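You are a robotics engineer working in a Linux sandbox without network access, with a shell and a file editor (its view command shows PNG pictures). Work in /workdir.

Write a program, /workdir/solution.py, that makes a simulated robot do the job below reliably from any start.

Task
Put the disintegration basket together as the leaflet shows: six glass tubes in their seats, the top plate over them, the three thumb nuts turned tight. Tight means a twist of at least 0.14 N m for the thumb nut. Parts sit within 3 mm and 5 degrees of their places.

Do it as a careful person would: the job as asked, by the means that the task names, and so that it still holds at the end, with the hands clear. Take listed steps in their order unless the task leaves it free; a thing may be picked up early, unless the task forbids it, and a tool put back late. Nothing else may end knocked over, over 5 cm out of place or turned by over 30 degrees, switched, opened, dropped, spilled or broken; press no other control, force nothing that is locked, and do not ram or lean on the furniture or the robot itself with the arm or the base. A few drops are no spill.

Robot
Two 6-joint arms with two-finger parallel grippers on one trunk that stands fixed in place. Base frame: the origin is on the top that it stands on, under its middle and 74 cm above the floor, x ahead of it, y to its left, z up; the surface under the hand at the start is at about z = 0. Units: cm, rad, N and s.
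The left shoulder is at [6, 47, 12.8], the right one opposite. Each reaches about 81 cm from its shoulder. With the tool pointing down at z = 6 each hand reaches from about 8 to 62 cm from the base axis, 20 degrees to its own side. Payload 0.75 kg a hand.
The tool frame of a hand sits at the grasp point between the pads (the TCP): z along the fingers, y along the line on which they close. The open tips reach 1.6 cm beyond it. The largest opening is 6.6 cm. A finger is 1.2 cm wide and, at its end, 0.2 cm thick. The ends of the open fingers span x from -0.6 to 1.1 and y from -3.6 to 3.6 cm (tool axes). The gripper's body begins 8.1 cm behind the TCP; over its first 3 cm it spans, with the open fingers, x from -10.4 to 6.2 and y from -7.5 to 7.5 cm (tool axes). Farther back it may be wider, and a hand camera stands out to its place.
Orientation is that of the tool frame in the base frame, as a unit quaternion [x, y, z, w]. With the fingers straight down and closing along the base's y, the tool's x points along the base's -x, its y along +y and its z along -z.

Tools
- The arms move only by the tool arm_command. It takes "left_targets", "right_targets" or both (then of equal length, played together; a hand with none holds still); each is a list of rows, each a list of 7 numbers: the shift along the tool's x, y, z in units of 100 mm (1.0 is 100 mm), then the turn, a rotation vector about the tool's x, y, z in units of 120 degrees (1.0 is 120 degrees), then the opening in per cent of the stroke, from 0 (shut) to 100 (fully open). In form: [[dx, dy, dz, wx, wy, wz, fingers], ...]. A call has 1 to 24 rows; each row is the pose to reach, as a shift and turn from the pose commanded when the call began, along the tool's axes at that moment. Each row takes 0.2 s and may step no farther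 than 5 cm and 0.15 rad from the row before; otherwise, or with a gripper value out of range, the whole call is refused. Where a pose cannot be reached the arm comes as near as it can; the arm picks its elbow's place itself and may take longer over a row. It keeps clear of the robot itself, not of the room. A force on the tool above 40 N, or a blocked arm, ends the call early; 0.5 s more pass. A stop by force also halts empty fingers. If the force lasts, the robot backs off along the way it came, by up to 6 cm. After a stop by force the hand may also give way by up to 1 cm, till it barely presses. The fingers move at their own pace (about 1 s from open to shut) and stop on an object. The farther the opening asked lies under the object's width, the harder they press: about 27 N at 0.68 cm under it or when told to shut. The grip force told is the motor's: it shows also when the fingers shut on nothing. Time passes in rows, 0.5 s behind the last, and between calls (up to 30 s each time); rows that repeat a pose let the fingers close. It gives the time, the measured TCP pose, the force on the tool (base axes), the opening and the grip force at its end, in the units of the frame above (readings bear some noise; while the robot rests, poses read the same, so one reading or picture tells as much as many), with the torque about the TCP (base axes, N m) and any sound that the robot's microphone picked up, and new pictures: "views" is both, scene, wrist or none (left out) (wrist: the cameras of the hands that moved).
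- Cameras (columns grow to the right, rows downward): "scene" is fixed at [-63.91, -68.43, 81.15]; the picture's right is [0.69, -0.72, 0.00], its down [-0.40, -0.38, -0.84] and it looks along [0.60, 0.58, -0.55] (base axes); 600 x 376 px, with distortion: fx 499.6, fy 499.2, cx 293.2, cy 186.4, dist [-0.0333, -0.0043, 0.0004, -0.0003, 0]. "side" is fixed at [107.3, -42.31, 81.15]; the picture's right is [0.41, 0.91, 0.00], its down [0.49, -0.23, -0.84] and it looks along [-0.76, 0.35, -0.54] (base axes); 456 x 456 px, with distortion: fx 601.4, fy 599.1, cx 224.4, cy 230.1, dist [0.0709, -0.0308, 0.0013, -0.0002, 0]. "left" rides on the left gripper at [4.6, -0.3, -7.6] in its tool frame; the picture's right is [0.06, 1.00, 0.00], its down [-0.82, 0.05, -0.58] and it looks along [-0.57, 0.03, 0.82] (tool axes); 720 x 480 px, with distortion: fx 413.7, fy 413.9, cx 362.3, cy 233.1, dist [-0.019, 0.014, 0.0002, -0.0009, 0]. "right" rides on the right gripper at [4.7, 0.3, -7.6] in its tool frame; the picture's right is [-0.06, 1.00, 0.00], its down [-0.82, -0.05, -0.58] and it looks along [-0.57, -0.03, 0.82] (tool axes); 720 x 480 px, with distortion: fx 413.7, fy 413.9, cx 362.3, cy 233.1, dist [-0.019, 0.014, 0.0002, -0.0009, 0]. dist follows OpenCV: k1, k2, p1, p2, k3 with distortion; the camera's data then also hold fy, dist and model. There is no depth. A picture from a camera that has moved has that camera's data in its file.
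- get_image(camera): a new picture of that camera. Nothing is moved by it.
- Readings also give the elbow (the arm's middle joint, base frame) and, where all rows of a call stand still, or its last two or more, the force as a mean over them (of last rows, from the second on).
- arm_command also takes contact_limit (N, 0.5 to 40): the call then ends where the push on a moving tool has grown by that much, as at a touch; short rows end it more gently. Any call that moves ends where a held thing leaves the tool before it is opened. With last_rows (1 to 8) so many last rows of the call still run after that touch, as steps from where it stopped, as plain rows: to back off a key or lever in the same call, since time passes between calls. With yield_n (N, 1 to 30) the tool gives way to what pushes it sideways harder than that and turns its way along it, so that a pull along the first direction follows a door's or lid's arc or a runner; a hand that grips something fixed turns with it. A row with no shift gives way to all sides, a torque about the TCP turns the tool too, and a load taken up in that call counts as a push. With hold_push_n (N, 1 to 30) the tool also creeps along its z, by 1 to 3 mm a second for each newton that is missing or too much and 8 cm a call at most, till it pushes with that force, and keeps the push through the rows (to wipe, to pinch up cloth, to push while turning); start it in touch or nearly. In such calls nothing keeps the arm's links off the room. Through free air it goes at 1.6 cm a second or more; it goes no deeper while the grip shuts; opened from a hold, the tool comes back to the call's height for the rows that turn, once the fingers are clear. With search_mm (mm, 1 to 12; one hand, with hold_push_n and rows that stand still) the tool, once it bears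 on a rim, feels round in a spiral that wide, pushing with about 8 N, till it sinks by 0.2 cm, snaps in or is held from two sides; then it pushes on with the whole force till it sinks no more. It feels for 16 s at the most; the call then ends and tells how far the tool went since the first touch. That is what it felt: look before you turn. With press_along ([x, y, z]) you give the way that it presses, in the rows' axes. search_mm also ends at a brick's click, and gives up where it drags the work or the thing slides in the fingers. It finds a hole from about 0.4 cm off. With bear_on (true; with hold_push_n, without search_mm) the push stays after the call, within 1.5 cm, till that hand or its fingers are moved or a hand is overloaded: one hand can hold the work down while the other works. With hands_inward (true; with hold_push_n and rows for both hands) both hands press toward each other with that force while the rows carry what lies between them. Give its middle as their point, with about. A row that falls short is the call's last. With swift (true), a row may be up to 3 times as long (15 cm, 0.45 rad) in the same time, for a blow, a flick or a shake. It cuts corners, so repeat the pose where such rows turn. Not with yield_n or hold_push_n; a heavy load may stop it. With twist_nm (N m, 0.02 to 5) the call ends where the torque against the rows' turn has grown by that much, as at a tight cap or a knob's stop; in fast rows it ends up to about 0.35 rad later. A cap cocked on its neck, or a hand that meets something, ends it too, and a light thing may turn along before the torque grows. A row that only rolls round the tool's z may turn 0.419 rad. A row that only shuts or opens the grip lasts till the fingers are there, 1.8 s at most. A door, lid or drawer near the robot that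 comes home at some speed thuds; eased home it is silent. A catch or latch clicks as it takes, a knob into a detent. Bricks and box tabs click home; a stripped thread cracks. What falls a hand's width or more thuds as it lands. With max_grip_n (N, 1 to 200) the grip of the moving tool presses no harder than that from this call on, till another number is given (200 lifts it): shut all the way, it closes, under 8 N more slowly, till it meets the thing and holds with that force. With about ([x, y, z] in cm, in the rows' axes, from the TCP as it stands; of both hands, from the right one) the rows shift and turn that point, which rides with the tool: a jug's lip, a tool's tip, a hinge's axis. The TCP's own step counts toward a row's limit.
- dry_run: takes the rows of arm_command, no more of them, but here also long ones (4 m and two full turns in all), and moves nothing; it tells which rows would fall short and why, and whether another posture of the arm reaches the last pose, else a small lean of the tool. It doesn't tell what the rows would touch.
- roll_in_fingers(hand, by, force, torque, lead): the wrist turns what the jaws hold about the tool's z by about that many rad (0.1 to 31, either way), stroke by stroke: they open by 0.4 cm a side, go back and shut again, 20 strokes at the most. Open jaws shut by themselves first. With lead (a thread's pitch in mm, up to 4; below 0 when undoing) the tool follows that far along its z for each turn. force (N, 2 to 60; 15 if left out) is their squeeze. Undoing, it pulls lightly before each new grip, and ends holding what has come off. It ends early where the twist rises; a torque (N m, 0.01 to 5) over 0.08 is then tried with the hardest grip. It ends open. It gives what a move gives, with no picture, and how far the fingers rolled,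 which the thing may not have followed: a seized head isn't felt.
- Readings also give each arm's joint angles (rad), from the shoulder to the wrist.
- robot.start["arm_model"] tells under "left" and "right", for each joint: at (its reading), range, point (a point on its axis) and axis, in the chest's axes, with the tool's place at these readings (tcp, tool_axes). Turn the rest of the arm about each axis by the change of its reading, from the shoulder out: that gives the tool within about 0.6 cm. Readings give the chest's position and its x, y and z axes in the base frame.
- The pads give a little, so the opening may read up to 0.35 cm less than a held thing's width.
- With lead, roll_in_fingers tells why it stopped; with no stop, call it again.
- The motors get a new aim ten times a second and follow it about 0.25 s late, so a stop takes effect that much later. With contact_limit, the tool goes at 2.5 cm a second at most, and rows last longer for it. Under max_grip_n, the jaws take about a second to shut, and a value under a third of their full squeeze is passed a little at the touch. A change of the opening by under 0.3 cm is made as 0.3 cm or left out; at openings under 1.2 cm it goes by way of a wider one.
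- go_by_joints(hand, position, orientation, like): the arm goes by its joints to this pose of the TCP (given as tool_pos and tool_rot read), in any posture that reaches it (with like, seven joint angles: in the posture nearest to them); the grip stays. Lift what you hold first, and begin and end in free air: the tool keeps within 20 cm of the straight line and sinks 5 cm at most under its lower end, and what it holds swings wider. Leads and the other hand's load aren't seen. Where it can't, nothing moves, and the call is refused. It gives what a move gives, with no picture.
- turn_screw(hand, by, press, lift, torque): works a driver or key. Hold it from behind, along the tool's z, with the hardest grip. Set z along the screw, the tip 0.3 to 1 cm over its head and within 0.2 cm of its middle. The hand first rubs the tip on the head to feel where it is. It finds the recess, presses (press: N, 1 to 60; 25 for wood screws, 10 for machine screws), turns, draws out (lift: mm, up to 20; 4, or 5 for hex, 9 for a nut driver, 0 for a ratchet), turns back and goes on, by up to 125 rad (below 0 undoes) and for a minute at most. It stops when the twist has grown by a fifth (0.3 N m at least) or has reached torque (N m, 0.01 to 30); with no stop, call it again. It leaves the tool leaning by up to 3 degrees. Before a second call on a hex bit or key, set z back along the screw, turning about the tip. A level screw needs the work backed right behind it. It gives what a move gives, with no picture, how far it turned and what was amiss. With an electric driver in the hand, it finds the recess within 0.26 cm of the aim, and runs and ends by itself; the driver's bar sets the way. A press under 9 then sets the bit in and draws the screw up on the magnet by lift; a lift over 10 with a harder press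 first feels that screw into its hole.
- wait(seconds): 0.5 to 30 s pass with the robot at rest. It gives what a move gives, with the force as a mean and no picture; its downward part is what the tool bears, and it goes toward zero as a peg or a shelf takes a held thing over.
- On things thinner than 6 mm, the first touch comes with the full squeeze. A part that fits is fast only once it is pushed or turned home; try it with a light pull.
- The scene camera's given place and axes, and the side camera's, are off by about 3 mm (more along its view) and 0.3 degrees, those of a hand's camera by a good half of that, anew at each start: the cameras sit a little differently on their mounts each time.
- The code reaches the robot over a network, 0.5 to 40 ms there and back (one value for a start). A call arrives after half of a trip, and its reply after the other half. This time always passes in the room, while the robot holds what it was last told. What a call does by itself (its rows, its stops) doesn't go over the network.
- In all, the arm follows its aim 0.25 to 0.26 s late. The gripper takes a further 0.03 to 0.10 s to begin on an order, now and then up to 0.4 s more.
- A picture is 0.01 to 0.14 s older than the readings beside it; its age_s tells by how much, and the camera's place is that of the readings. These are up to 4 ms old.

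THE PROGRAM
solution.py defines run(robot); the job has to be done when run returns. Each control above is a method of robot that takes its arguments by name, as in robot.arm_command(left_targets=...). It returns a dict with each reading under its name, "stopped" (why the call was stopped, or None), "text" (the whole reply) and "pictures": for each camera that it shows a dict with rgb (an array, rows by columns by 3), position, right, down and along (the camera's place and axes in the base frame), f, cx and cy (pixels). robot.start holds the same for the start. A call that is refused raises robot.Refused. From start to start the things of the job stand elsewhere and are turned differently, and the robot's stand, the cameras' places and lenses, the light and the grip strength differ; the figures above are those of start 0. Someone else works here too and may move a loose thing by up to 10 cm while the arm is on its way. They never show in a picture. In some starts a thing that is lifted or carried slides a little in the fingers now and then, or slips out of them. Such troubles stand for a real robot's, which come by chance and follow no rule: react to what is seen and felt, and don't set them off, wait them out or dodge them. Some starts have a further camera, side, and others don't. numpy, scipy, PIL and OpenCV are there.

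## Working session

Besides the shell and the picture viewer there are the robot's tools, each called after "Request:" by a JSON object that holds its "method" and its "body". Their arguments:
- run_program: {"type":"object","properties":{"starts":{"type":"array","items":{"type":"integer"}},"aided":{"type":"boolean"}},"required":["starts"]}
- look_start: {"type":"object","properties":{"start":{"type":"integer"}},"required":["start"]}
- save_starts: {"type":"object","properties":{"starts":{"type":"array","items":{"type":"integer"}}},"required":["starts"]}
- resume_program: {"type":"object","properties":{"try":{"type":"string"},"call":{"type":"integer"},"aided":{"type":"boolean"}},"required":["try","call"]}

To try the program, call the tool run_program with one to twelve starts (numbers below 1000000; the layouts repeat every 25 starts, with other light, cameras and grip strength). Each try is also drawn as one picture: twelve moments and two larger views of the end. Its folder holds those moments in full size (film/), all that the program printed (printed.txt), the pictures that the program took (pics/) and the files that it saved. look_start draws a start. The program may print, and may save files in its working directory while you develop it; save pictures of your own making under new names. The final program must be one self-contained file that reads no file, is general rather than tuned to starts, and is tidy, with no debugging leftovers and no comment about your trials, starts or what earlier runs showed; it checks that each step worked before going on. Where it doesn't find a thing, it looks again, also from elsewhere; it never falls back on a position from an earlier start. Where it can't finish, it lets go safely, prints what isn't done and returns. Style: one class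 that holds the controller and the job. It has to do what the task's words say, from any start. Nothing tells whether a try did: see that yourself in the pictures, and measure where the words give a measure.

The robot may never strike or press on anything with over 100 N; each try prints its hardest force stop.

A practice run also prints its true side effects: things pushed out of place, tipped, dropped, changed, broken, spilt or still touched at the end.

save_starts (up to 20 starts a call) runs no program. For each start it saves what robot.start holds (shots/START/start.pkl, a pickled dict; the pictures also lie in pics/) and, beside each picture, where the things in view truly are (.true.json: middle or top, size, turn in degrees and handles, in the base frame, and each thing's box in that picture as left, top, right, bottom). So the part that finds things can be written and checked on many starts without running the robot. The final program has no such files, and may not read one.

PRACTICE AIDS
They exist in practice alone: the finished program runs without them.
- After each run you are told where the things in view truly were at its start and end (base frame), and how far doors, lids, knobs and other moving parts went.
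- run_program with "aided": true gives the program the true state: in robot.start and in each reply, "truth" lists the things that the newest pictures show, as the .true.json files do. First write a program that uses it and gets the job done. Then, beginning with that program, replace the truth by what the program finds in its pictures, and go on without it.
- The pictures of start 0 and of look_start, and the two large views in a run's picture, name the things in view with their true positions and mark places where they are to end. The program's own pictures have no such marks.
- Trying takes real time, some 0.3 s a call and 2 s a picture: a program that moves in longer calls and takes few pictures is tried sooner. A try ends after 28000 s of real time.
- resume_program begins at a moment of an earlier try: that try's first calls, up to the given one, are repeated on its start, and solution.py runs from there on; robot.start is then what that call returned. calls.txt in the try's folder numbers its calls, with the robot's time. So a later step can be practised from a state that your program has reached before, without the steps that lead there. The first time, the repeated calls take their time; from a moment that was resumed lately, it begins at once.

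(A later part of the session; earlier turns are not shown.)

```bash
cd /workdir && cat src/p6_seeing.py src/p7_handling.py
```

```text
    # -------------------------------------------------------------------------------- looking

    def look(self, hand):
        """A new picture of the hand's camera, with the calibrated pose of the camera."""
        arm = self.arms[hand]
        view = make_view(self.robot.get_image(camera=hand)['pictures'][hand])
        q = inverse(arm.chain, view.pose @ inv(arm.given_mount), arm.q)
        if q is not None:
            arm.q = q
        view.hand, view.q, view.opening = hand, arm.q.copy(), arm.opening
        return self.place_view(view)

    def place_view(self, view):
        view.mount = self.mount(view.hand)
        view.tool = self.tool(view.hand, view.q)
        view.pose = view.tool @ view.mount
        return view

    def viewpoint(self, hand, target, distance, yaw, pitch=0.0, angle=0.42):
        """The tool pose that shows target at this distance, angle away from the tool's z."""
        R = downward(yaw, pitch)
        sight = R @ (-np.sin(angle), 0, np.cos(angle))
        return pose(R, np.asarray(target) - distance * sight - R @ self.mount(hand)[:3, 3])

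    def observe(self, hand, target, distance, swing=0.0, pitch=0.0, angle=0.42, opening=STROKE):
        """Take a picture of target from as near to the wished viewpoint as there is room; None if there is none."""
        arm = self.arms[hand]
        opening = None if arm.load else opening
        skin, solids = self.skin(hand, opening), self.obstacles(hand)
        changes = itertools.product((0, 0.5, -0.5, 1.0, -1.0, 1.6, -1.6, 2.4, -2.4), (0, -0.2, 0.2, -0.4, 0.4, -0.65), (0, 3, 7))
        for turned, tipped, farther in sorted(changes, key=lambda c: abs(c[0]) + 2 * abs(c[1]) + 0.25 * c[2]):
            yaw = self.outward(hand, target) + swing + turned
            q = self.solve(hand, self.viewpoint(hand, target, distance + farther, yaw, pitch + tipped, angle), spare=0.15)
            if q is not None and self.room(hand, [q], skin, solids) > 0.7:
                self.travel(hand, q, opening)
                return self.look(hand)
        return None

    # --------------------------------------------------------------------------- calibration

    def calibrate(self):
        """Calibrate both arms on pictures of the frame, again if it has moved meanwhile."""
        for attempt in range(3):
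            sightings = []
            for hand in HANDS:
                sightings += self.sight_frame(hand, sightings, 0.25 * attempt)
                self.park(hand)
            place, misfit = self.adjust_arms(sightings)
            if misfit < 1.3:
                break
        self.basket = Record(kind='basket', pose=place, filled=set(), capped=False, nuts=set(), tight=set())

    def sight_frame(self, hand, earlier, swing):
        """Fitted pictures of the frame from all round."""
        side = np.sign(self.shoulder(hand)[1])
        views, sightings = [], []
        guess = earlier[-1].pose if earlier else None
        for spot in ((20, 0, 1), (20, 8 * side, 1), (20, -8 * side, 1), (12, 0, 1), (28, 0, 1)):
            view = self.observe(hand, spot if guess is None else guess[:3, 3], 30, swing, 0.1)
            fit = view and find_disc(view, 'frame', (2, -24, 40, 24))
            if fit:
                break
        else:
            raise Trouble('the basket frame was not found')
        guess = fit.pose if guess is None else guess
        for turned, pitch, distance in ((0, 0, 23), (1.2, 0, 22), (0.6, -0.35, 24), (0, 0.3, 21), (-0.6, -0.35, 24),
                                        (-1.3, 0, 22), (0, -0.45, 27), (None, 0, 0)):
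            if fit:
                thirds = round(wrap(heading(guess[:3, 0]) - heading(fit.pose[:3, 0])) / (2 * np.pi / 3))
                fit = fit_model([view], fit.pose @ flat_pose(0, 0, 0, thirds * 2 * np.pi / 3), frame_edges, (2, 2))
                spread = inv(fit.information) + np.diag([0.0015] * 3 + [0.03] * 3) ** 2
                sightings.append(Record(hand=hand, q=view.q, pose=fit.pose, seen=inv(view.pose) @ fit.pose,
                                        weight=np.linalg.cholesky(inv(spread)).T))
                views.append(view)
            if turned is not None:
                centre = sightings[-1].pose[:3, 3] * (1, 1, 0) + Z
                view = self.observe(hand, centre, distance, side * turned + swing, pitch, 0.45)
                fit = view and find_disc(view, 'frame', around(centre, 9))
        self.arms[hand].tip_seen = see_fingertips(views)
        return sightings

    def adjust_arms(self, sightings):
        """Find each arm's joint offsets and camera mount that make all sightings agree; gives the frame's pose."""
        guess = sightings[-1].pose
        spread = np.array([0.04, 0.015, 0.015, 0.06, 0.03, 0.05] + [0.003] * 3 + [0.15] * 3)

        def place(x):
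            return flat_pose(guess[0, 3] + x[24], guess[1, 3] + x[25], 0.1, heading(guess[:3, 0]) + x[26])

        def misfit(x):
            out = []
            for k, (hand, arm) in enumerate(self.arms.items()):
                errors = x[12 * k:12 * k + 12]
                mount = arm.given_mount @ nudge(errors[6:])
                for s in sightings:
                    if s.hand == hand:
                        seen = forward(arm.chain, s.q + errors[:6])[0] @ mount @ s.seen
                        out.append(s.weight @ difference(inv(seen) @ place(x), np.eye(4)))
                out.append(errors / spread)
                if arm.tip_seen is not None:
                    out.append((apply(mount, arm.tip_seen) - (PAD_X, 0, TIP)) / 0.01)
            return np.concatenate(out)

        scale = np.r_[spread, spread, 1, 1, 0.05]
        x = least_squares(misfit, np.zeros(27), x_scale=scale, max_nfev=5).x
        result = least_squares(misfit, x, x_scale=scale, loss='soft_l1', f_scale=2.0, max_nfev=5)
        for k, arm in enumerate(self.arms.values()):
            arm.offsets, arm.mount_error = result.x[12 * k:12 * k + 6], result.x[12 * k + 6:12 * k + 12]
        return place(result.x), np.sqrt(np.mean(result.fun ** 2))


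    # ------------------------------------------------------------------- where the parts are

    def surface(self, point):
        """The spot under the point on the table or on a holder."""
        return np.array([*point[:2], BOARD_TOP * (distances(np.array([(*point[:2], 0.4)]), self.boards)[0] < 0)])

    def stood_up(self, T):
        """The pose set level on its surface if it is nearly so."""
        return pose(align(T[:3, 2], Z) @ T[:3, :3], self.surface(T[:3, 3])) if T[2, 2] > 0.993 else T

    def loose(self, kind):
        return [part for part in self.parts if part.kind == kind]

    def forget(self, part):
        self.parts = [other for other in self.parts if other is not part]

    def survey(self):
        """Look over the whole table and list the loose parts anew."""
        self.unexplored, self.parts, views = UNEXPLORED, [], []
        for hand in HANDS:
            self.park(hand)
        for hand in HANDS:
            side, off = np.sign(self.shoulder(hand)[1]), self.random.uniform(-2, 2, 3) * (1, 1, 0) * bool(self.boards)
            views += [view for x, y, swing in SURVEY if (view := self.observe(hand, off + (x, y * side, 2), 32, swing * side, 0.15))]
            self.park(hand)
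        foot = find_leaflet(views)
        self.leaflet = self.leaflet if foot is None else leaflet_solids(foot, LEAFLET_WIDTH + 5)
        self.boards = find_holders(views)
        self.parts = [self.basket]
        self.find_basket(views)
        discs = [cylinder(self.basket.pose, DISC_R, 0, 13)]
        for view in views if not self.basket.capped else ():
            fit = find_disc(view, 'plate', around(on_level(view, view.centre, 1)[0], 13), 0.5)
            if fit and distances(fit.pose[None, :3, 3], discs)[0] > 2:
                self.parts.append(Record(kind='plate', pose=fit.pose))
                discs.append(cylinder(fit.pose, DISC_R, -1, 10))
                break
        if len(self.basket.filled) < 6:
            self.parts += [Record(kind='tube', pose=self.stood_up(T)) for T in find_tubes(views, TABLE_AREA, self.fixtures() + discs)]
        taken = self.fixtures() + discs + [solid for tube in self.loose('tube') for solid in part_solids(tube)]
        spots = [(merit - 0.1 * sum(norm(spot[:2] - blank[:2]) < 1.5 for blank in self.blanks), spot)
                 for spot, merit in nut_candidates(views, TABLE_AREA)
                 if distances(np.array([spot + 1.4 * Z]), taken + [peg for peg in self.boards if peg[15]])[0] > 0.8]
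        for merit, spot in sorted(spots, key=lambda pair: -pair[0])[:3 - len(self.basket.nuts)]:
            self.parts.append(Record(kind='nut', pose=pose(None, self.surface(spot)), merit=merit, expected=None))
        self.unexplored = []

    def find_basket(self, views):
        pass

    def relocate(self, part, view, reach=1.2):
        """Measure a part's place afresh; it has to be near where it was."""
        load = self.arms[view.hand].load
        yaws = (0, 0.08, -0.08) if part.kind in ('basket', 'plate') else (0,)
        fit = locate(beside(view, load) if load else view, [part.pose @ flat_pose(0, 0, 0, yaw) for yaw in yaws],
                     model_of(part), square_grid(reach, 0.08), SLACK[part.kind])
        if fit.score < 0.5 or fit.count < 30:
            raise Trouble(f'the {part.kind} is not where it was')
        part.pose = fit.pose
        return fit

    def see_load(self, view):
        """Measure how the part lies in the fingers; it may have slid along their pads."""
        arm = self.arms[view.hand]
        load = arm.load
        if abs(arm.opening - load.width) > 0.25:
            raise Trouble(f'the {load.kind} has slipped out')
        slack = {'tube': (0.05, 0.05, 0.001, 0.3, 0.3, 0.1), 'nut': (0.01, 0.01, 0.001, 0.3, 0.3, 0.02), 'plate': FREE}[load.kind]
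        fit = fit_model([view], view.tool @ load.held, model_of(load), (6, 4, 3, 2, 2), slack)
        if fit.score < 0.7:
            starts = [view.tool @ pose(turn(tilt * Y), Z) @ pose(None, -Z) @ load.held for tilt in np.arange(-0.3, 0.31, 0.05)]
            shifts = square_grid(1.0, 0.08) @ view.tool[:3, [0, 2, 1]].T
            fit = max(fit, locate(view, starts, model_of(load), shifts, slack), key=lambda one: one.score)
        if fit.score < 0.45:
            raise Trouble(f'the {load.kind} is not seen in the fingers')
        load.held = inv(view.tool) @ fit.pose
        return fit

    # ------------------------------------------------------------------------------ handling

    def ranked(self, hand, options, least=0.0, skip=None):
        """The options (tool pose, way back from it, opening, cost) for which the hand has reach and room, the best first."""
        solids, found = self.obstacles(hand, skip), []
        for option in options:
            postures = [self.solve(hand, shifted(option.pose, share * option.back)) for share in (0, 0.5, 1)]
            if any(q is None for q in postures):
                continue
            room = self.room(hand, postures, hand_points(option.opening), solids)
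            if room >= least:
                cost = option.cost + self.effort(hand, postures[0]) - 5 * min(room, 0.5)
                found.append(Record(**{**vars(option), 'hand': hand, 'q': postures[0], 'hover': postures[2], 'cost': cost}))
        return sorted(found, key=lambda option: option.cost)

    def best(self, hand, options, least=0.0):
        """The best option that the hand can get to."""
        for option in self.ranked(hand, options, least)[:6]:
            if self.route(hand, option.hover) is not None:
                return option
        raise Trouble('there is no room for the hand')

    def reach_for(self, part, grip):
        """Bring the open fingers round a part, guided by the camera; gives the last picture on the way."""
        hand, relative = grip.hand, inv(part.pose) @ grip.pose
        self.travel(hand, grip.hover, grip.opening)
        for _ in range(3):
            view, before = self.look(hand), grip.pose
            self.relocate(part, view)
            grip.pose = part.pose @ relative
            if not self.ranked(hand, [grip], -0.15):
                raise Trouble('there is no room for the hand')
            self.settle(hand, shifted(grip.pose, 0.8 * grip.back), 0.12, height=0.3)
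            if norm(difference(grip.pose, before)[3:]) < 0.6:
                break
        self.move(hand, shifted(grip.pose, 0.2 * grip.back), 0.7)
        self.settle(hand, grip.pose, 0.08, (0, 0, TIP), 0.1)
        return view

    def take(self, part, grip, width):
        """Grip a part and lift it clear."""
        hand, arm = grip.hand, self.arms[grip.hand]
        view = self.reach_for(part, grip)
        slack = np.maximum(SLACK[part.kind], (0, 0, 0, 0, 0, 0.3))
        part.pose = fit_model([view, self.look(hand)], part.pose, model_of(part), (6, 4, 3, 2, 2), slack).pose
        if abs(self.grip(hand, 0) - width) > 0.3:
            raise Trouble(f'the fingers missed the {part.kind}')
        arm.load, part.width, part.held = part, arm.opening, inv(self.tool(hand)) @ part.pose
        part.up = getattr(grip, 'up', Z)
        self.move(hand, shifted(self.tool(hand), 3 * Z), 0.5)
        self.see_load(self.look(hand))

    def let_go(self, hand, wider=0.8, back=4.0):
        """Open the fingers a little and draw them straight back."""
        arm = self.arms[hand]
        if arm.load:
            arm.load.pose, arm.load = self.tool(hand) @ arm.load.held, None
        self.grip(hand, arm.opening + wider)
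        self.move(hand, self.tool(hand) @ pose(None, -back * Z), 0.8)

    def free_spots(self, hand, margin):
        """Bare spots of the table within easy reach, the nearest to the hand first."""
        spots = grid_points(TABLE_AREA, 2.5).reshape(-1, 3).astype(float)
        spots = spots[np.abs(norm((spots - self.shoulder(hand))[:, :2], axis=1) - 33) < 13]
        spots = spots[(spots[:, 0] > -2) & (spots[:, 0] < 34) & (np.abs(spots[:, 1]) < 42)]
        solids = self.things() + [cylinder(self.basket.pose, DISC_R + 4, 0, 9)]
        free = np.min([distances(spots + z * Z, solids) for z in (0.4, 3)], axis=0)
        worth = np.minimum(free, margin + 3) - 0.08 * norm((spots - self.tool(hand)[:3, 3])[:, :2], axis=1)
        return [spots[k] for k in np.argsort(-worth) if free[k] > margin]

    def set_down(self, hand):
        """Put the part in the hand down on a free spot, with the side up that it was gripped for."""
        load = self.arms[hand].load

        def tool_pose(spot, yaw):
            R = self.tool(hand)[:3, :3]
            R = align(R @ load.held[:3, :3] @ load.up, Z) @ R
            R = turn((yaw - heading(R[:, 1])) * Z) @ R
            points = apply(pose(R) @ load.held, PART_SKIN[load.kind])
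            return pose(R, spot - (*points.mean(0)[:2], points[:, 2].min()))

        spots = self.free_spots(hand, DISC_R + 1.5 if load.kind == 'plate' else 3.0)
        for first in range(0, len(spots), 12):
            options = [Record(pose=tool_pose(spot, yaw), back=3 * Z, opening=load.width + 1, cost=0.03 * k, spot=spot, yaw=yaw)
                       for k, spot in enumerate(spots[first:first + 12]) for yaw in np.radians(np.arange(0, 360, 20))]
            with suppress(Trouble):
                option = self.best(hand, options, -0.1)
                break
        else:
            raise Trouble('there is no free spot on the table')
        self.travel(hand, option.hover)
        self.see_load(self.look(hand))
        goal = tool_pose(option.spot, option.yaw)
        self.settle(hand, shifted(goal, 0.8 * Z), 0.3, height=0.2)
        self.move(hand, shifted(goal, -0.15 * Z), 0.2, learn=False)
        self.let_go(hand, 1.0)
        load.pose = self.stood_up(load.pose)

    def mate(self, hand, places, clear, brink, stages):
        """Lower the part in the hand into its place on the basket; gives the place that was chosen.

        Over a place, the part moves freely at the height clear and enters below brink; stages are the heights to try for.
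        """
        load, basket = self.arms[hand].load, self.basket

        def goal(place, height, off=0.0):
            return shifted(basket.pose @ place.offset, height * Z + off) @ inv(load.held)

        def measure():
            view = self.look(hand)
            self.see_load(view)
            self.relocate(basket, view)

        def goes_down(height, off):
            self.move(hand, goal(place, height, off), 0.2, learn=False)
            return (self.tool(hand) @ load.held)[2, 3] - (basket.pose @ place.offset)[2, 3] < height + 0.48

        place = self.best(hand, [Record(**vars(place), pose=goal(place, 0), back=(clear + 1.5) * Z, opening=load.width + 0.7)
                                 for place in places], -0.2)
        self.travel(hand, place.hover)
        measure()
        self.settle(hand, goal(place, clear), 0.1, load.held[:3, 3], 0.2)
        for attempt in range(7):
            self.move(hand, goal(place, brink))
            measure()
            off = polar(2.4 * attempt, 0.04 * attempt * (attempt > 1))
            self.settle(hand, goal(place, brink, off), 0.04, load.held[:3, 3])
            if all(goes_down(height, off) for height in stages):
                self.let_go(hand, 0.7)
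                return place
        self.move(hand, goal(place, clear + 1))
        raise Trouble(f'the {load.kind} does not go into its place')

    def shift_basket(self, goal):
        """Move the basket to a pose on the table: by the plate's stem if that is on, or else by a post."""
        basket = self.basket
        motion = goal @ inv(basket.pose)
        if basket.capped:
            grips = upright_grips(shifted(basket.pose, (SHOULDER + STEM_TOP) * Z), 2.2, np.radians(np.arange(0, 360, 15)), [2.8], 0.1)
        else:
            grips = [grip for a in POST_ANGLES for depth in ([0.75] if basket.filled else [3.5]) for grip in upright_grips(
                basket.pose @ flat_pose(*polar(a, POST_RING, POST_TOP), a), depth, np.pi / 2 + np.radians([0, 25, 155, 180, 205, 335]), [2.4])]
        lift = 0.5 * Z * (not basket.filled)
        for grip in sorted((g for hand in HANDS for g in self.ranked(hand, grips)), key=lambda g: g.cost):
            hand = grip.hand
            path = self.line(hand, shifted(motion @ grip.pose, lift), start=grip.q)
            if path and abs(path[-1][5]) < 2.8 and self.room(hand, path, hand_points(2.8), self.obstacles(hand, basket)) > 0.3:
                break
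        else:
            raise Trouble('there is no room to move the basket')
        self.park(other_hand(hand))
        self.reach_for(basket, grip)
        if self.grip(hand, 0) < 0.2:
            raise Trouble('the fingers missed the basket')
        held = inv(self.tool(hand)) @ basket.pose
        end = motion @ self.tool(hand)
        try:
            self.move(hand, shifted(self.tool(hand), lift), 0.3)
            self.move(hand, shifted(end, lift), 0.7)
            self.move(hand, end, 0.2, learn=False)
        finally:
            T = self.tool(hand) @ held
            basket.pose = flat_pose(*T[:2, 3], basket.pose[2, 3], heading(T[:3, 0]))
        self.let_go(hand, 1.2, 5.0)
        self.relocate(basket, self.look(hand))
```

```bash
cd /workdir && cat src/p8_job.py dev/trace_.py dev/e20.py dev/vw.py dev/use.sh dev/build.sh dev/harness.py dev/lay.py dev/mont.py
```

```text
    # ----------------------------------------------------------------------------- the steps

    def reach_excess(self, spot):
        """How much farther the spot lies than both arms reach with ease."""
        return max(norm((spot - self.shoulder(hand))[:2]) for hand in HANDS) - 50

    def centre_basket(self):
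        """Bring the basket to where both arms reach all of it."""
        basket = self.basket
        here = basket.pose[:3, 3]
        solids = self.things(basket)
        spots = [np.array([x, y, here[2]]) for x in np.arange(15, 25) for y in np.arange(-4, 4.1, 0.5)]
        for spot in sorted(spots, key=lambda p: max(self.reach_excess(p), 0) + 0.1 * norm(p - here) + 0.15 * abs(p[0] - 18)):
            way = [shifted(basket.pose, share * (spot - here)) for share in np.linspace(0, 1, 9)]
            rooms = [distances(apply(T, PART_SKIN['basket']), solids).min() for T in way]
            if rooms[-1] > 1.2 and min(rooms) >= min(rooms[0] - 0.1, 0.6):
                return self.shift_basket(way[-1])
        raise Trouble('there is no room for the basket')

    def insert_tube(self, tube, grip):
        """Take a standing tube to a free seat."""
        hand, basket = grip.hand, self.basket
        self.take(tube, grip, 2 * TUBE_R - 0.14)
        closing = heading(tube.held[1, :3])
        place = self.mate(hand, [
            Record(seat=k, offset=flat_pose(*polar(a, SEAT_RING, SEAT_FLOOR), a - closing + half),
                   cost=-0.3 * norm((seat_pose(basket, k)[:3, 3] - self.shoulder(hand))[:2]))
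            for k, a in enumerate(SEAT_ANGLES) if k not in basket.filled for half in (0, np.pi)], 9.4, 0.95, [-0.2])
        self.forget(tube)
        basket.filled.add(place.seat)
        view = self.look(hand)
        self.relocate(basket, view)
        seat = seat_pose(basket, place.seat)
        fit = fit_model([view], seat, tube_edges, (8, 5, 3, 2), (0.05, 0.05, 0.001, 0.1, 0.1, 0.3))
        if fit.groups.get(0, 0) < 0.5 or norm(apply(fit.pose, TUBE_L * Z) - apply(seat, TUBE_L * Z)) > 0.5:
            basket.filled.remove(place.seat)
            raise Trouble('a tube does not stand in its seat')

    def stand_tube(self, tube):
        """Look closely at a lying tube and stand it on the table."""
        middle = apply(tube.pose, TUBE_L / 2 * Z)
        hand = self.nearer_hand(middle)
        side = np.sign(self.shoulder(hand)[1])
        views = [view for swing, pitch in ((0, 0.1), (0.6, -0.45)) if (view := self.observe(hand, middle, 20, swing * side, pitch))]
        if views:
            self.relocate(tube, views[0])
            tube.pose = fit_model(views, tube.pose, tube_edges, (9, 6, 4, 3), (0.15, 0.15, 0.001, 1, 1, 1)).pose
        grips = [grip for way in (1, -1) for grip in tipping_grips(
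            tube, way * Z, TUBE_L / 2 + way * np.array([0.3, 1.5, 2.7]), (0.8, 0.45), (3.9, 3.2))]
        self.take(tube, self.best(hand, grips), 2 * TUBE_R - 0.14)
        self.set_down(hand)
        tube.pose = pose(None, self.surface(apply(tube.pose, TUBE_L / 2 * Z)))

    def standing_grips(self, tube):
        grips = upright_grips(tube.pose @ pose(None, TUBE_L * Z), 1.5, np.radians(np.arange(0, 360, 15)), (3.9, 3.3))
        return self.ranked(self.nearer_hand(tube.pose[:3, 3]), grips)

    def next_tube(self):
        tubes = self.loose('tube')
        lying = [tube for tube in tubes if tube.pose[2, 2] < 0.9]
        on_frame = [tube for tube in lying if distances(tube_axis(tube.pose), part_solids(self.basket)).min() < TUBE_R + 0.3]
        standing = [(grip, tube) for tube in tubes if tube.pose[2, 2] >= 0.9 for grip in self.standing_grips(tube)[:1]]
        if on_frame:
            self.stand_tube(on_frame[0])
        elif self.reach_excess(self.basket.pose[:3, 3]) > 1.5:
            self.centre_basket()
        elif standing:
            grip, tube = min(standing, key=lambda pair: pair[0].cost)
            self.insert_tube(tube, grip)
        elif lying:
            self.stand_tube(lying[self.random.integers(len(lying))])
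        else:
            raise Trouble('a tube was not found')

    def put_plate_on(self):
        if not self.loose('plate'):
            raise Trouble('the top plate was not found')
        plate = self.loose('plate')[0]
        hand = self.nearer_hand(plate.pose[:3, 3])
        self.park(other_hand(hand))
        grips = upright_grips(plate.pose @ pose(None, STEM_TOP * Z), 2.2, np.radians(np.arange(0, 360, 15)), [3.2])
        self.take(plate, self.best(hand, grips), 2 * STEM_R - 0.13)
        self.mate(hand, [Record(offset=flat_pose(0, 0, SHOULDER, a), cost=0) for a in POST_ANGLES - np.pi / 2], 2.2, 2.05, [0.9, -0.15])
        self.forget(plate)
        self.basket.capped = True
        self.relocate(self.basket, self.look(hand))

    def next_nut(self):
        """Look closely at a nut; put it on a stud if it is upright, or else give it a quarter turn."""
        if not self.loose('nut'):
            raise Trouble('a nut was not found')
        nut = max(self.loose('nut'), key=lambda nut: nut.merit)
        spot = self.surface(apply(nut.pose, 0.8 * Z))
        hand = self.nearer_hand(spot)
        self.park(other_hand(hand))
        side, views, fit = -np.sign(self.shoulder(hand)[1]), [], None
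        for swing, pitch in ((0, 0), (1.3, 0), (-0.6, -0.4)):
            if view := self.observe(hand, spot + 0.6 * Z, 16, swing * side, pitch, 0.35):
                views.append(view)
                fit = fit_nut(views, spot, nut.expected)
                if fit and fit.pose[2, 2] > 0.9 and fit.score > 0.88:
                    break
        if fit is None:
            self.blanks.append(spot)
            return self.forget(nut)
        nut.pose, nut.merit = fit.pose, 9
        if nut.pose[2, 2] > 0.9:
            return self.put_nut_on(hand, nut)
        ups = [polar(a) for a in np.radians(np.arange(0, 360, 20))] if nut.pose[2, 2] < -0.9 else [Z]
        grips = [grip for up in ups for grip in tipping_grips(nut, up, [0.8], (0.45, 0.25), (3.4, 2.8))]
        self.take(nut, self.best(hand, grips), 2 * NUT_R - 0.14)
        self.set_down(hand)
        nut.expected = nut.pose[:3, 2]

    def put_nut_on(self, hand, nut):
        basket = self.basket
        grips = upright_grips(nut.pose @ pose(None, NUT_H * Z), 0.9, np.radians(np.arange(0, 360, 15)), (3.4, 2.8), 0.2)
        self.take(nut, self.best(hand, grips), 2 * NUT_R - 0.14)
        facing = heading(-nut.held[0, :3])
        place = self.mate(hand, [
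            Record(stud=k, offset=flat_pose(*polar(a, POST_RING, TUBE_TOP), a + np.pi + aside - facing), cost=abs(aside))
            for k, a in enumerate(POST_ANGLES) if k not in basket.nuts for aside in (0, 0.5, -0.5)], 1.6, 1.4, [0.25])
        self.forget(nut)
        basket.nuts.add(place.stud)

    def next_step(self):
        basket = self.basket
        if len(basket.filled) < 6:
            self.next_tube()
        elif not basket.capped:
            self.put_plate_on()
        elif basket.nuts - basket.tight:
            self.tighten(min(basket.nuts - basket.tight))
        else:
            self.next_nut()

    def recover(self):
        """Put down what the hands hold, and take them out of the way."""
        for hand, arm in self.arms.items():
            if arm.load and abs(arm.opening - arm.load.width) < 0.25:
                with suppress(Trouble):
                    self.move(hand, shifted(self.tool(hand), 1.5 * Z))
                    self.set_down(hand)
            with suppress(Trouble):
                if arm.load or self.room(hand, [arm.q], self.skin(hand), self.obstacles(hand)) < 0.5:
                    self.let_go(hand)
        for hand in HANDS:
            with suppress(Trouble):
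                self.park(hand)

    def assemble(self):
        for _ in range(12):
            try:
                if self.basket is None:
                    for hand in HANDS:
                        self.travel(hand, self.home(hand), STROKE)
                    self.calibrate()
                self.survey()
                while len(self.basket.tight) < 3:
                    self.next_step()
                for hand in HANDS:
                    self.park(hand)
                return
            except Trouble as trouble:
                print('Looking again:', trouble)
                self.recover()


def run(robot):
    BasketJob(robot).assemble()
"""dev wrapper: logs steps, keeps view records and checkpoints"""
from main import *
from harness import *
import main,re,os,time,traceback,sys,glob
np.set_printoptions(precision=2,suppress=True,linewidth=200)
class Stop(BaseException): pass
class Job(BasketJob):
    steps=0
    def log(s,*a):
        with open('trace.txt','a') as f: print(f'[{s.robot.n+s.robot.base} {s.robot.clock:.0f}s]',*a,file=f)
    def look(s,h):
        v=super().look(h); v.n=s.robot.n+s.robot.base
        a=s.arms[h]; m=Record(**{k:x for k,x in vars(v).items() if k!='rgb'}); m.truth=s.robot.truth; m.load=a.load and Record(**vars(a.load))
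        m.basket=s.basket and pickle.loads(pickle.dumps(s.basket))
        with open('views.pkl','ab') as f: pickle.dump(m,f)
        return v
    def near(s,name,p):
        T=[t for t in s.robot.truth or [] if name in t['name'] and 'holder' not in t['name']]
        if not T: return ''
        t=min(T,key=lambda t:norm(t['centre']-p)); return f"err {p-t['centre']} t{t['tilt']}"
    def centre(s,kind,T): return apply(T,{'tube':TUBE_L/2,'nut':.6,'plate':2.33,'basket':4.575}[kind]*Z)
    def relocate(s,part,view,*a,**k):
        b=part.pose
        try: f=super().relocate(part,view,*a,**k)
        except Trouble: s.log('  relocate FAILED',part.kind,b[:3,3]); raise
        s.log('  see',part.kind,part.pose[:3,3],'d',difference(part.pose,b)[2:]*(57,1,1,1),'%.2f/%d'%(f.score,f.count),s.near({'basket':'frame'}.get(part.kind,part.kind),s.centre(part.kind,part.pose))); return f
    def see_load(s,view):
        l=s.arms[view.hand].load; f=super().see_load(view)
        s.log('  held',l.kind,l.held[:3,3],l.held[:3,2],'%.2f'%f.score,s.near(l.kind,s.centre(l.kind,f.pose))); return f
    def survey(s,*a):
        s.log('survey'); super().survey(*a)
        s.log('  found',len(s.boards),[(p.kind[0],*np.round(s.centre(p.kind,p.pose),1).tolist(),round(float(getattr(p,"merit",p.pose[2,2])),2)) for p in s.parts])
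    def move(s,h,goal,step=1.0,**o):
        super().move(h,goal,step,**o)
        if o.get('learn') is False: s.log('  press lag',(s.tool(h)-goal)[:3,3],'F',s.arms[h].force)
    def grip(s,h,w,**o):
        r=super().grip(h,w,**o); s.log('  grip',h,'%.2f'%w,'->',r,s.tool(h)[:3,3]); return r
    def next_step(s):
        s.steps+=1; pickle.dump(({k:v for k,v in s.__dict__.items() if k!='robot'},{}),open(f'ck_{s.robot.n+s.robot.base}.pkl','wb'))
        b=s.basket; s.log('STEP',s.steps,sorted(b.filled),b.capped,b.nuts,b.tight,'cpu %.0f'%time.process_time())
        if s.until and s.until(s): raise Stop()
        try: super().next_step()
        except Trouble as t:
            s.log('TROUBLE',t,[f'{f.name}:{f.lineno}' for f in traceback.extract_tb(t.__traceback__) if 'main' in f.filename][1:]); s.troubles+=1
            if s.troubles>s.most: raise Stop()
            raise
for name in ('take','set_down','mate','shift_basket','stand_tube','tighten','recover'):
    if hasattr(BasketJob,name):
        def f(s,*a,_n=name,**k):
            s.log(' '+_n,*[x.kind for x in a if hasattr(x,'kind')],*['z %s o %.1f c %.1f'%(x.pose[:3,2],x.opening,x.cost) for x in a if hasattr(x,'back')]); return getattr(BasketJob,_n)(s,*a,**k)
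        setattr(Job,name,f)
def go(robot,until=None,most=3,ck=None,cls=Job,first=None):
    R=Proxy(robot); R.base=0; t0=time.time(); cls.until=staticmethod(until) if until else None; cls.most=most; cls.troubles=0
    try:
        if ck:
            j,_=restore(cls,R,ck); j.troubles=0; R.base=int(re.findall(r'ck_(\d+)',ck)[0])
            if first: first(j); raise Stop()
            try:
                while len(j.basket.tight)<3: j.next_step()
                for h in HANDS: j.park(h)
                raise Stop()
            except Trouble: j.recover()
        else: j=cls(R)
        j.assemble()
    except Stop: pass
    b=j.basket
    print('END',b and (len(b.filled),b.capped,b.nuts,b.tight),'troubles',j.troubles,'calls',R.n,'sim %.0f real %.0f cpu %.0f'%(R.clock,time.time()-t0,time.process_time()))
from trace_ import *
def run(robot): go(robot,until=lambda j:j.basket.nuts,most=1)
"""vw.py RUN N [N..]: overlays of the views taken at these calls"""
import sys; sys.path.insert(0,'/workdir/dev')
from main import *
from harness import *
import glob,mont
np.set_printoptions(precision=2,suppress=True,linewidth=200)
def runviews(run):
    d=run if '/' in run else '/workdir/runs/'+run
    V=load(d+'/views.pkl'); F=[f for f in sorted(glob.glob(d+'/pics/*.png'),key=lambda f:int(f.split('/')[-1].split('_')[0])) if f.endswith(('left.png','right.png'))]
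    F=[f for f in F if '/000_' not in f][-len(V):]
    for v,f in zip(V,F): v.file=f
    return {v.n:v for v in V}
def get(v):
    if not hasattr(v,'rgb'): v.rgb=cv2.imread(v.file)[:,:,::-1].copy()
    return v
if __name__=='__main__':
    V=runviews(sys.argv[1]); ims=[]; raw='raw' in sys.argv
    for n in sys.argv[2:]:
        if n=='raw': continue
        v=get(V[int(n)]); im=v.rgb[:,:,::-1].copy()
        if v.load and not raw: overlay(v,v.tool@v.load.held,model_of(v.load),im)
        if v.basket and not raw: overlay(beside(v,v.load) if v.load else v,v.basket.pose,model_of(v.basket),im)
        cv2.putText(im,n,(4,16),0,.6,(0,255,255),2); ims.append(im)
    mont.mont(ims,'/workdir/v/a.png',2 if len(ims)>1 else 1,1.0 if len(ims)>1 else 1.8)
#!/bin/bash
cd /workdir; dev/build.sh; printf "import sys; sys.path.insert(0,'/workdir/dev')\nfrom $1 import run\n" > solution.py
#!/bin/bash
cd /workdir; cat src/p*.py > dev/main.py; python3 -c "import ast;ast.parse(open('dev/main.py').read())"
import pickle, time, os
import numpy as np
class Proxy:
    """logs every call; pictures are not kept (they lie in pics/)"""
    def __init__(s,robot,name='log.pkl'):
        s.r=robot; s.start=robot.start; s.Refused=robot.Refused; s.n=0; s.f=open(name,'wb'); s.truth=robot.start.get('truth'); s.t0=time.time(); s.clock=0
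        s.put(('start',{},s.slim(robot.start)))
    def slim(s,r):
        r=dict(r)
        if 'pictures' in r: r['pictures']={c:{k:v for k,v in p.items() if k!='rgb'} for c,p in r['pictures'].items()}
        return r
    def put(s,x): pickle.dump(x,s.f); s.f.flush()
    def __getattr__(s,name):
        def call(**k):
            try: r=getattr(s.r,name)(**k)
            except s.Refused as e:
                s.put((name,k,dict(refused=str(e)))); raise
            s.n+=1; s.put((name,k,s.slim(r))); s.clock=r.get('clock',s.clock)
            if r.get('truth'): s.truth=r['truth']
            return r
        return call
def load(f):
    out=[]
    with open(f,'rb') as h:
        while True:
            try: out.append(pickle.load(h))
            except EOFError: return out
def slimview(v):
    import copy
    v=copy.copy(v)
    for a in ('layers','free','slopes'):
        if hasattr(v,a): delattr(v,a)
    return v
def save(j,R,tag,**extra):
    d={k:v for k,v in j.__dict__.items() if k!='robot'}
    pickle.dump((d,extra),open(f'ck_{tag}.pkl','wb')); print('checkpoint',tag,'call',R.n)
def restore(cls,R,path):
    j=cls.__new__(cls); d,extra=pickle.load(open(path,'rb')); j.__dict__.update(d); j.robot=R
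    return j,extra
def overlay(v,T,model,im=None):
    import main,cv2
    im=v.rgb[:,:,::-1].copy() if im is None else im
    M,E,px,n=main.visible_edges(main.prepared(v),T,model)
    if len(E):
        off,ok=main.search_edges(v,px,n,E[:,9],3)
        for p,g in zip(px,ok&(abs(off)<1+.5*(abs(E[:,9])>1))): im[int(round(p[1])),int(round(p[0]))]=(0,255,0) if g else (0,0,255)
    return im
def pack(v):
    import cv2
    v=slimview(v); v.png=cv2.imencode('.png',v.rgb)[1]; del v.rgb; return v
def unpack(v):
    import cv2
    if not hasattr(v,'rgb'): v.rgb=cv2.imdecode(v.png,1)
    return v
def true_pose(t):
    """pose of a part from its truth record (axis direction unknown for tilted ones)"""
    import main
    c=np.array(t['centre']); h={'basket tube':3.9,'thumb nut':.6,'basket top plate':2.35,'basket frame':4.6}[t['name']]
    R=main.turn(np.radians(t['yaw'])*main.Z)
    return main.pose(R,c-h*main.Z)
def true_foot(L):
    import main
    t=[t for t in L if 'leaf' in t['name']][0]; y=np.radians(t['yaw']+90); c=np.array(t['centre'])*(1,1,0)
    return main.flat_pose(*(c-9.65*main.polar(y)),y)
DATA={s:f'/workdir/runs/017_start{s}' for s in (0,6,15,17)}; DATA.update({s:f'/workdir/runs/018_start{s}' for s in (1,4,10,14,21,22,23,24)})
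def views(s,tags=('cal','survey')):
    V=pickle.load(open(DATA[s]+'/views.pkl','rb'))
    return [unpack(v) for v in V if (v.tag if isinstance(v.tag,str) else v.tag[0]) in tags]
def shift(s):
    import lay
    d,_=pickle.load(open(DATA[s]+'/ck_cal.pkl','rb'))
    return np.r_[d['frame'].pose[:2,3]-[t['centre'] for t in lay.layout(s) if t['name']=='basket frame'][0][:2],0]
import json,glob,pickle,numpy as np
def layout(s):
    th={}
    for f in glob.glob(f'/workdir/shots/{s%25}/pics/*.true.json'):
        for t in json.load(open(f))['things']: th[(t['name'],tuple(t['centre']))]=t
    return [th[k] for k in sorted(th)]
if __name__=='__main__':
  for s in range(25):
    L=layout(s); f=lambda t:'(%.0f,%.0f,%.1f%s)'%(*t['centre'],'' if t['tilt']==0 else ' t%d'%t['tilt'])
    g=lambda n:' '.join(f(t) for t in L if t['name']==n)
    print(s,'F',g('basket frame'),'P',g('basket top plate'),'N',g('thumb nut'),'| T',g('basket tube'),'| L',[(round(t['centre'][0]),round(t['centre'][1]),round(t['yaw'])) for t in L if 'leaf' in t['name']])
  print(set(t['name'] for s in range(25) for t in layout(s)))
  print([t for t in layout(6) if t['name']=='thumb nut'])
import sys,cv2,numpy as np
def mont(files,out,cols=2,scale=1.0,crop=None,label=True):
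    ims=[]
    for f in files:
        im=cv2.imread(f) if isinstance(f,str) else f
        if crop: im=im[crop[1]:crop[3],crop[0]:crop[2]]
        im=cv2.resize(im,None,fx=scale,fy=scale,interpolation=cv2.INTER_CUBIC if scale>1 else cv2.INTER_AREA)
        if label and isinstance(f,str): cv2.putText(im,f[-34:],(4,14),0,0.45,(0,255,255),1)
        ims.append(im)
    h=max(i.shape[0] for i in ims);w=max(i.shape[1] for i in ims)
    rows=(len(ims)+cols-1)//cols
    M=np.zeros((rows*h,cols*w,3),np.uint8)
    for k,i in enumerate(ims): M[k//cols*h:k//cols*h+i.shape[0],k%cols*w:k%cols*w+i.shape[1]]=i
    cv2.imwrite(out,M)
if __name__=='__main__':
    mont(sys.argv[4:],sys.argv[1],int(sys.argv[2]),float(sys.argv[3]))
```

```bash
cd /workdir && cp -r src bak/src_ctx4 && cut -c1-190 runs/019_start18/trace.txt | head -120; cat /tmp/h3.py
```

```text
[38 53s] survey
[76 96s]   found 8 [('b', 20.8, -0.6, 4.7, np.float64(1.0)), ('p', 23.2, -19.1, 3.1, np.float64(1.0)), ('t', 20.6, 23.7, 4.7, np.float64(1.0)), ('t', 16.9, 15.1, 4.7, np.float64(1.0)), ('t',
[76 96s] STEP 1 [] False set() set() cpu 15
[76 96s]  take tube z [ 0. -0. -1.] o 3.9 c -2.2
[78 109s]   see tube [20.56 23.9   0.74] d [ 0.   -0.04  0.18 -0.06] 0.96/97 err [ 0.36 -0.09 -0.09] t0
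[84 115s]   grip left 0.00 -> 2.38 [20.75 23.63  8.53]
[86 117s]   held tube [ 0.36 -0.1   7.8 ] [ 0.01  0.01 -1.  ] 0.86 err [ 0.4  -0.12 -0.03] t1
[86 117s]  mate
[88 122s]   held tube [ 0.43 -0.1   7.79] [-0.    0.01 -1.  ] 0.96 err [ 0.18 -0.29 -0.07] t0
[88 122s]   see basket [20.76 -0.71  0.07] d [-0.07 -0.01 -0.11 -0.03] 0.93/178 err [ 0.16 -0.21  0.04] t0
[92 126s]   held tube [ 0.44 -0.09  7.78] [-0.    0.01 -1.  ] 0.96 err [ 0.13 -0.22 -0.09] t1
[92 126s]   see basket [20.76 -0.68  0.07] d [ 0.07  0.01  0.03 -0.  ] 0.94/150 err [ 0.17 -0.19  0.04] t0
[98 133s]   press lag [ 0.1  -0.1   0.82] F [-0.8  4.5  9.7]
[100 134s]   held tube [ 0.44 -0.12  7.78] [-0.    0.02 -1.  ] 0.90 err [ 0.13 -0.22 -0.08] t0
[100 134s]   see basket [20.76 -0.68  0.07] d [-0.   -0.01  0.   -0.  ] 0.94/144 err [ 0.16 -0.18  0.04] t0
[104 139s]   press lag [ 0.07 -0.14  0.83] F [  3.9 -10.8  14.6]
[106 140s]   held tube [ 0.43 -0.12  7.78] [-0.    0.02 -1.  ] 0.87 err [ 0.1  -0.21 -0.06] t0
[106 140s]   see basket [20.76 -0.68  0.07] d [0.01 0.01 0.   0.  ] 0.92/146 err [ 0.17 -0.18  0.05] t0
[109 144s]   press lag [ 0.16 -0.12  0.82] F [-2.2  5.2  8. ]
[111 145s]   held tube [ 0.45 -0.15  7.78] [-0.    0.02 -1.  ] 0.90 err [ 0.07 -0.18 -0.11] t0
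[111 145s]   see basket [20.78 -0.67  0.05] d [ 0.    0.02  0.01 -0.02] 0.93/147 err [ 0.18 -0.17  0.02] t0
[115 150s]   press lag [ 0.03 -0.1   0.81] F [ 2.  -9.3 15.4]
[117 151s]   held tube [ 0.49 -0.14  7.77] [-0.01  0.02 -1.  ] 0.90 err [ 0.14 -0.25 -0.1 ] t0
[117 151s]   see basket [20.76 -0.69  0.06] d [-0.06 -0.02 -0.02  0.02] 0.91/139 err [ 0.16 -0.19  0.04] t0
[121 156s]   press lag [ 0.15 -0.16  0.81] F [ 3.4 -9.7 17.4]
[123 156s]   held tube [ 0.44 -0.16  7.77] [-0.    0.02 -1.  ] 0.86 err [ 0.09 -0.2  -0.14] t0
[123 156s]   see basket [20.78 -0.71  0.05] d [ 0.04  0.02 -0.02 -0.01] 0.92/146 err [ 0.18 -0.21  0.03] t0
[130 164s]   press lag [-0.02 -0.14  0.83] F [  2.7 -10.4  15.8]
[132 165s]   held tube [ 0.47 -0.15  7.76] [-0.01  0.02 -1.  ] 0.84 err [ 0.09 -0.29 -0.09] t1
[132 165s]   see basket [20.74 -0.68  0.06] d [-0.02 -0.04  0.03  0.01] 0.91/139 err [ 0.14 -0.19  0.03] t0
[140 174s]   press lag [ 0.07 -0.06  0.23] F [-0.2  1.3  2.7]
[142 176s]   grip left 3.08 -> 3.07 [21.1  -3.37  8.25]
[144 178s]   see basket [20.76 -0.71  0.03] d [ 0.37  0.02 -0.02 -0.03] 0.93/208 err [ 0.18 -0.21  0.  ] t0
[144 178s] STEP 2 [3] False set() set() cpu 18
[144 178s]  take tube z [-0. -0. -1.] o 3.9 c -2.0
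[146 181s]   see tube [24.06 12.77 -0.1 ] d [-0.   -0.03  0.12 -0.1 ] 0.95/96 err [ 0.29 -0.21 -0.12] t0
[152 187s]   grip left 0.00 -> 2.38 [23.96 12.43  7.83]
[154 189s]   held tube [ 0.5  -0.14  7.87] [-0.01  0.02 -1.  ] 0.96 err [ 0.34 -0.21 -0.07] t2
[154 189s]  mate
[156 192s]   held tube [ 0.52 -0.16  7.86] [-0.01  0.02 -1.  ] 0.96 err [ 0.21 -0.13 -0.08] t0
[156 192s]   see basket [20.85 -0.72 -0.05] d [-0.36  0.09 -0.01 -0.07] 0.96/161 err [ 0.26 -0.2  -0.07] t0
[160 197s]   held tube [ 0.51 -0.14  7.87] [-0.01  0.02 -1.  ] 0.93 err [ 0.18 -0.11 -0.05] t1
[160 197s]   see basket [20.83 -0.66  0.1 ] d [ 0.15 -0.03  0.05  0.15] 0.96/118 err [ 0.23 -0.15  0.07] t0
[163 201s]   press lag [-0.01 -0.06  0.07] F [ 0.5 -2.2  5. ]
[165 203s]   grip left 3.08 -> 3.07 [17.91 -0.43  8.22]
[167 205s]   see basket [20.92 -0.85  0.07] d [ 0.86  0.1  -0.19 -0.03] 0.96/166 err [ 0.23 -0.23  0.04] t0
[167 205s] STEP 3 [1, 3] False set() set() cpu 19
[167 205s]  take tube z [ 0.  0. -1.] o 3.9 c -2.2
[169 207s]   see tube [16.88 15.12  0.75] d [-0.    0.01  0.   -0.05] 0.94/97 err [ 0.29 -0.08 -0.07] t0
[177 215s]   grip left 0.00 -> 2.34 [17.03 14.76  8.53]
[179 217s]   held tube [ 0.49 -0.12  7.75] [-0.01  0.02 -1.  ] 0.98 err [ 0.3  -0.01 -0.1 ] t1
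[179 217s]  mate
[181 220s]   held tube [ 0.46 -0.06  7.75] [-0.    0.01 -1.  ] 0.86 err [ 0.26 -0.11 -0.07] t0
[181 220s]   see basket [20.9  -0.79 -0.08] d [ 0.3  -0.02  0.06 -0.15] 0.92/165 err [ 0.21 -0.17 -0.11] t0
[185 224s]   held tube [ 0.46 -0.12  7.76] [-0.    0.02 -1.  ] 0.91 err [ 0.19 -0.11 -0.07] t1
[185 224s]   see basket [20.89 -0.75 -0.01] d [-0.23 -0.02  0.04  0.08] 0.87/104 err [ 0.2  -0.12 -0.03] t0
[189 229s]   press lag [-0.09  0.03  0.16] F [ 0.6 -3.6  5.2]
[191 232s]   grip left 3.04 -> 3.04 [23.09  1.06  8.04]
[193 234s]   see basket [20.87 -0.76  0.03] d [ 0.2  -0.01 -0.01  0.04] 0.94/167 err [ 0.19 -0.13  0.01] t0
[193 234s] STEP 4 [1, 3, 5] False set() set() cpu 19
[193 234s]  take tube z [-0.  0. -1.] o 3.9 c -1.9
[195 238s]   see tube [13.81 34.37 -0.03] d [ 0.   -0.04  0.09 -0.03] 0.98/97 err [ 0.41 -0.02 -0.06] t0
[201 244s]   grip left 0.00 -> 2.38 [14.05 34.07  7.79]
[203 246s]   held tube [ 0.45 -0.08  7.79] [ 0.    0.01 -1.  ] 0.97 err [ 0.4  -0.04  0.04] t1
[203 246s]  mate
[205 251s]   held tube [ 0.44 -0.08  7.8 ] [ 0.01  0.01 -1.  ] 0.96 err [ 0.22 -0.13 -0.17] t0
[205 251s]   see basket [21.   -0.88  0.02] d [ 2.74  0.12 -0.12 -0.01] 0.72/191 err [ 0.32 -0.27 -0.01] t0
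[210 257s]   held tube [ 0.5  -0.06  7.78] [-0.    0.01 -1.  ] 0.76 err [ 0.15 -0.1  -0.08] t0
[210 257s]   see basket [20.91 -0.74 -0.08] d [-2.48 -0.09  0.14 -0.1 ] 0.86/154 err [ 0.22 -0.14 -0.11] t0
[218 265s]   press lag [-0.03 -0.28  0.95] F [  3.6 -11.3  16.1]
[220 266s]   held tube [ 0.56 -0.06  7.77] [-0.01  0.01 -1.  ] 0.70 err [ 0.15 -0.08 -0.14] t1
[220 266s]   see basket [20.91 -0.75 -0.08] d [-0.08  0.   -0.01 -0.  ] 0.89/141 err [ 0.23 -0.16 -0.11] t0
[226 273s]   press lag [ 0.1  -0.16  0.98] F [ 2.4 -7.3 16.2]
[228 274s]   held tube [ 0.58 -0.08  7.78] [-0.01  0.01 -1.  ] 0.67 err [ 0.17 -0.12 -0.15] t1
[228 274s]   see basket [20.86 -0.77 -0.09] d [-0.15 -0.05 -0.02 -0.  ] 0.87/141 err [ 0.18 -0.19 -0.11] t0
[230 277s]   press lag [ 0.07 -0.25  0.98] F [  1.6 -10.1  16.3]
[232 278s]   held tube [ 0.64 -0.05  7.75] [-0.02  0.01 -1.  ] 0.70 err [ 0.13 -0.08 -0.12] t1
[232 278s]   see basket [20.9 -0.7 -0.1] d [ 0.1   0.04  0.07 -0.01] 0.90/144 err [ 0.22 -0.12 -0.12] t0
[236 283s]   press lag [-0.15 -0.19  0.96] F [  2.4 -10.4  15.4]
[238 284s]   held tube [0.61 0.02 7.73] [-0.01 -0.01 -1.  ] 0.70 err [ 0.17 -0.09 -0.09] t2
[238 284s]   see basket [20.93 -0.7  -0.09] d [-0.17  0.03 -0.    0.  ] 0.90/143 err [ 0.26 -0.12 -0.12] t0
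[245 292s]   press lag [ 0.02 -0.02  0.24] F [ 0.2 -2.7  5.4]
[247 294s]   grip left 3.08 -> 3.07 [19.25 -3.23  8.04]
[249 296s]   see basket [20.95 -0.7  -0.11] d [-0.04  0.02 -0.   -0.01] 0.87/249 err [ 0.17 -0.12 -0.13] t0
[249 296s] STEP 5 [1, 2, 3, 5] False set() set() cpu 21
[249 296s]  stand_tube tube
[253 302s]   see tube [26.29 21.24  1.08] d [-0.25 -0.17  0.22  0.16] 0.84/63 err [ 0.26 -0.13 -0.07] t90
[253 302s]  take tube z [ 0.55 -0.   -0.84] o 3.9 c -2.1
[255 305s]   see tube [26.59 21.14  1.09] d [-0.71  0.3   0.02 -0.03] 0.61/98 err [ 0.56 -0.23 -0.07] t90
[261 311s]   grip left 0.00 -> 2.34 [27.42 21.05  2.36]
[263 313s]   held tube [ 1.55 -0.03  0.36] [-0.83  0.01  0.56] 0.61 err [ 0.36 -0.13 -0.08] t90
[263 313s]  set_down
[266 320s]   held tube [ 1.72 -0.03  0.35] [-0.83  0.01  0.56] 0.96 err [ 0.23 -0.1  -0.17] t179
[268 323s]   press lag [0.07 0.09 0.02] F [2.  0.3 5.8]
[270 325s]   grip left 3.34 -> 3.33 [29.83 38.31  6.32]
[271 327s] STEP 6 [1, 2, 3, 5] False set() set() cpu 24
[271 327s]  take tube z [ 0.  0. -1.] o 3.9 c -2.1
[273 331s]   see tube [28.68 38.11 -0.03] d [ 0.    0.11  0.03 -0.03] 0.57/97 err [ 0.44 -0.19 -0.06] t180
[280 337s]   grip left 0.00 -> 2.34 [29.13 37.8   7.84]
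[282 340s]   held tube [ 0.32 -0.    8.04] [ 0.02 -0.   -1.  ] 0.93 err [ 0.46 -0.11 -0.23] t179
[282 340s]  mate
[284 344s]   held tube [ 0.41 -0.02  7.9 ] [ 0.01  0.   -1.  ] 0.90 err [ 0.2  -0.2  -0.06] t180
[284 344s]   see basket [20.98 -0.79 -0.1 ] d [ 0.06  0.03 -0.09  0.01] 0.93/165 err [ 0.2  -0.21 -0.13] t0
[288 349s]   held tube [0.4  0.   7.87] [ 0.02 -0.   -1.  ] 0.89 err [ 0.15 -0.14 -0.07] t179
[288 349s]   see basket [20.96 -0.77 -0.15] d [-0.19 -0.02  0.02 -0.05] 0.89/95 err [ 0.17 -0.19 -0.18] t0
[295 357s]   press lag [ 0.02 -0.12  0.3 ] F [ 1.1 -2.4  6.1]
[297 359s]   grip left 3.04 -> 3.04 [23.61 -2.03  8.24]
[299 361s]   see basket [21.05 -0.91 -0.15] d [-0.86  0.09 -0.13  0.  ] 0.90/182 err [ 0.26 -0.22 -0.18] t0
[299 361s] STEP 7 [1, 2, 3, 4, 5] False set() set() cpu 24
[299 361s]  stand_tube tube
[303 367s]   see tube [ 4.7  24.57  1.24] d [1.05 0.03 0.14 0.03] 0.87/60 err [ 0.36 -0.02 -0.03] t90
[303 367s]  take tube z [-0.21 -0.01 -0.98] o 3.9 c -3.1
[305 372s]   see tube [ 4.62 24.65  1.11] d [ 0.26 -0.07  0.05 -0.24] 0.84/31 err [ 0.29 -0.02 -0.23] t90
[311 378s]   grip left 0.00 -> 2.34 [11.79 25.14  2.1 ]
[313 380s]   held tube [ 6.91 -0.06  0.72] [-1.    0.    0.09] 0.70 err [0.41 0.08 0.57] t90
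[313 380s]  set_down
[313 380s] TROUBLE there is no free spot on the table ['next_tube:1678', 'stand_tube:1658', 'set_down:1531']
[313 380s]  recover
[314 383s]  set_down
[316 386s]   grip left 3.14 -> 3.14 [11.81 25.2   6.72]
import sys; sys.path.insert(0,'/workdir/dev')
from vw import *
P=dict(ro=1.24,ri=1.05,band=.22,rs=1.21,rb=1.24)
def model(eye):
    outer=rim_edges(TUBE_L*Z,P['ro'],40,0,0); near=near_side(outer,eye)>0.15; outer[near,2]-=P['band']; outer[near,10]=3
    return np.vstack([outer,rim_edges(TUBE_L*Z,P['ri'],40,0,4),end_arc(0,P['rb'],-1,eye,40,0,1),side_edges(0*Z,P['rs'],0.4,TUBE_L-1.5,10,eye,0,2)])
pairs=[]
for run in ('019_start3','019_start18'):
    V=runviews(run); N=sorted(V)
    for a,b,c in zip(N,N[1:],N[2:]):
        if V[c].load and not V[b].load and V[c].load.held[2,2]<-.95: pairs.append((get(V[a]),get(V[b]),get(V[c])))
def resid(v,T):
    M,E,px,n=visible_edges(v,T,model); o,ok=search_edges(v,px,n,E[:,9],2.5); sc=apply(M,E[:,:3])[:,2]/413
    return [np.median((o*sc)[ok&(E[:,10]==g)]) if (ok&(E[:,10]==g)).sum()>2 else np.nan for g in range(5)]
for it in range(4):
    R=[]
    for a,b,c in pairs:
        T0=c.load.pose; T0=pose(None,T0[:3,3])
        T=locate(b,[T0],model,square_grid(.4,.04),(.001,.001,.001,.3,.3,.01)).pose
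        f=fit_model([a,b],T,model,(6,4,3,2,2),(.001,.001,.001,.3,.3,1))
        g=locate(c,[c.tool@inv(b.tool)@f.pose],model,square_grid(.4,.04),(.05,.05,.001,.3,.3,.3))
        R.append(resid(b,f.pose)); 
        if it==3: H=inv(c.tool)@g.pose; H0=inv(b.tool)@f.pose; print(b.n,f.pose[:3,3],'%.2f'%f.score,np.array(R[-1])*10,H0[:3,3],'| held',H[:3,3],H[:3,2]*100,'%.2f'%g.score)
    r=np.nanmedian(R,0); print(P,r*10)
    P['ro']+=r[0]; P['ri']+=r[4]; P['band']+=(r[3]-r[0])/.4; P['rs']+=r[2]
```

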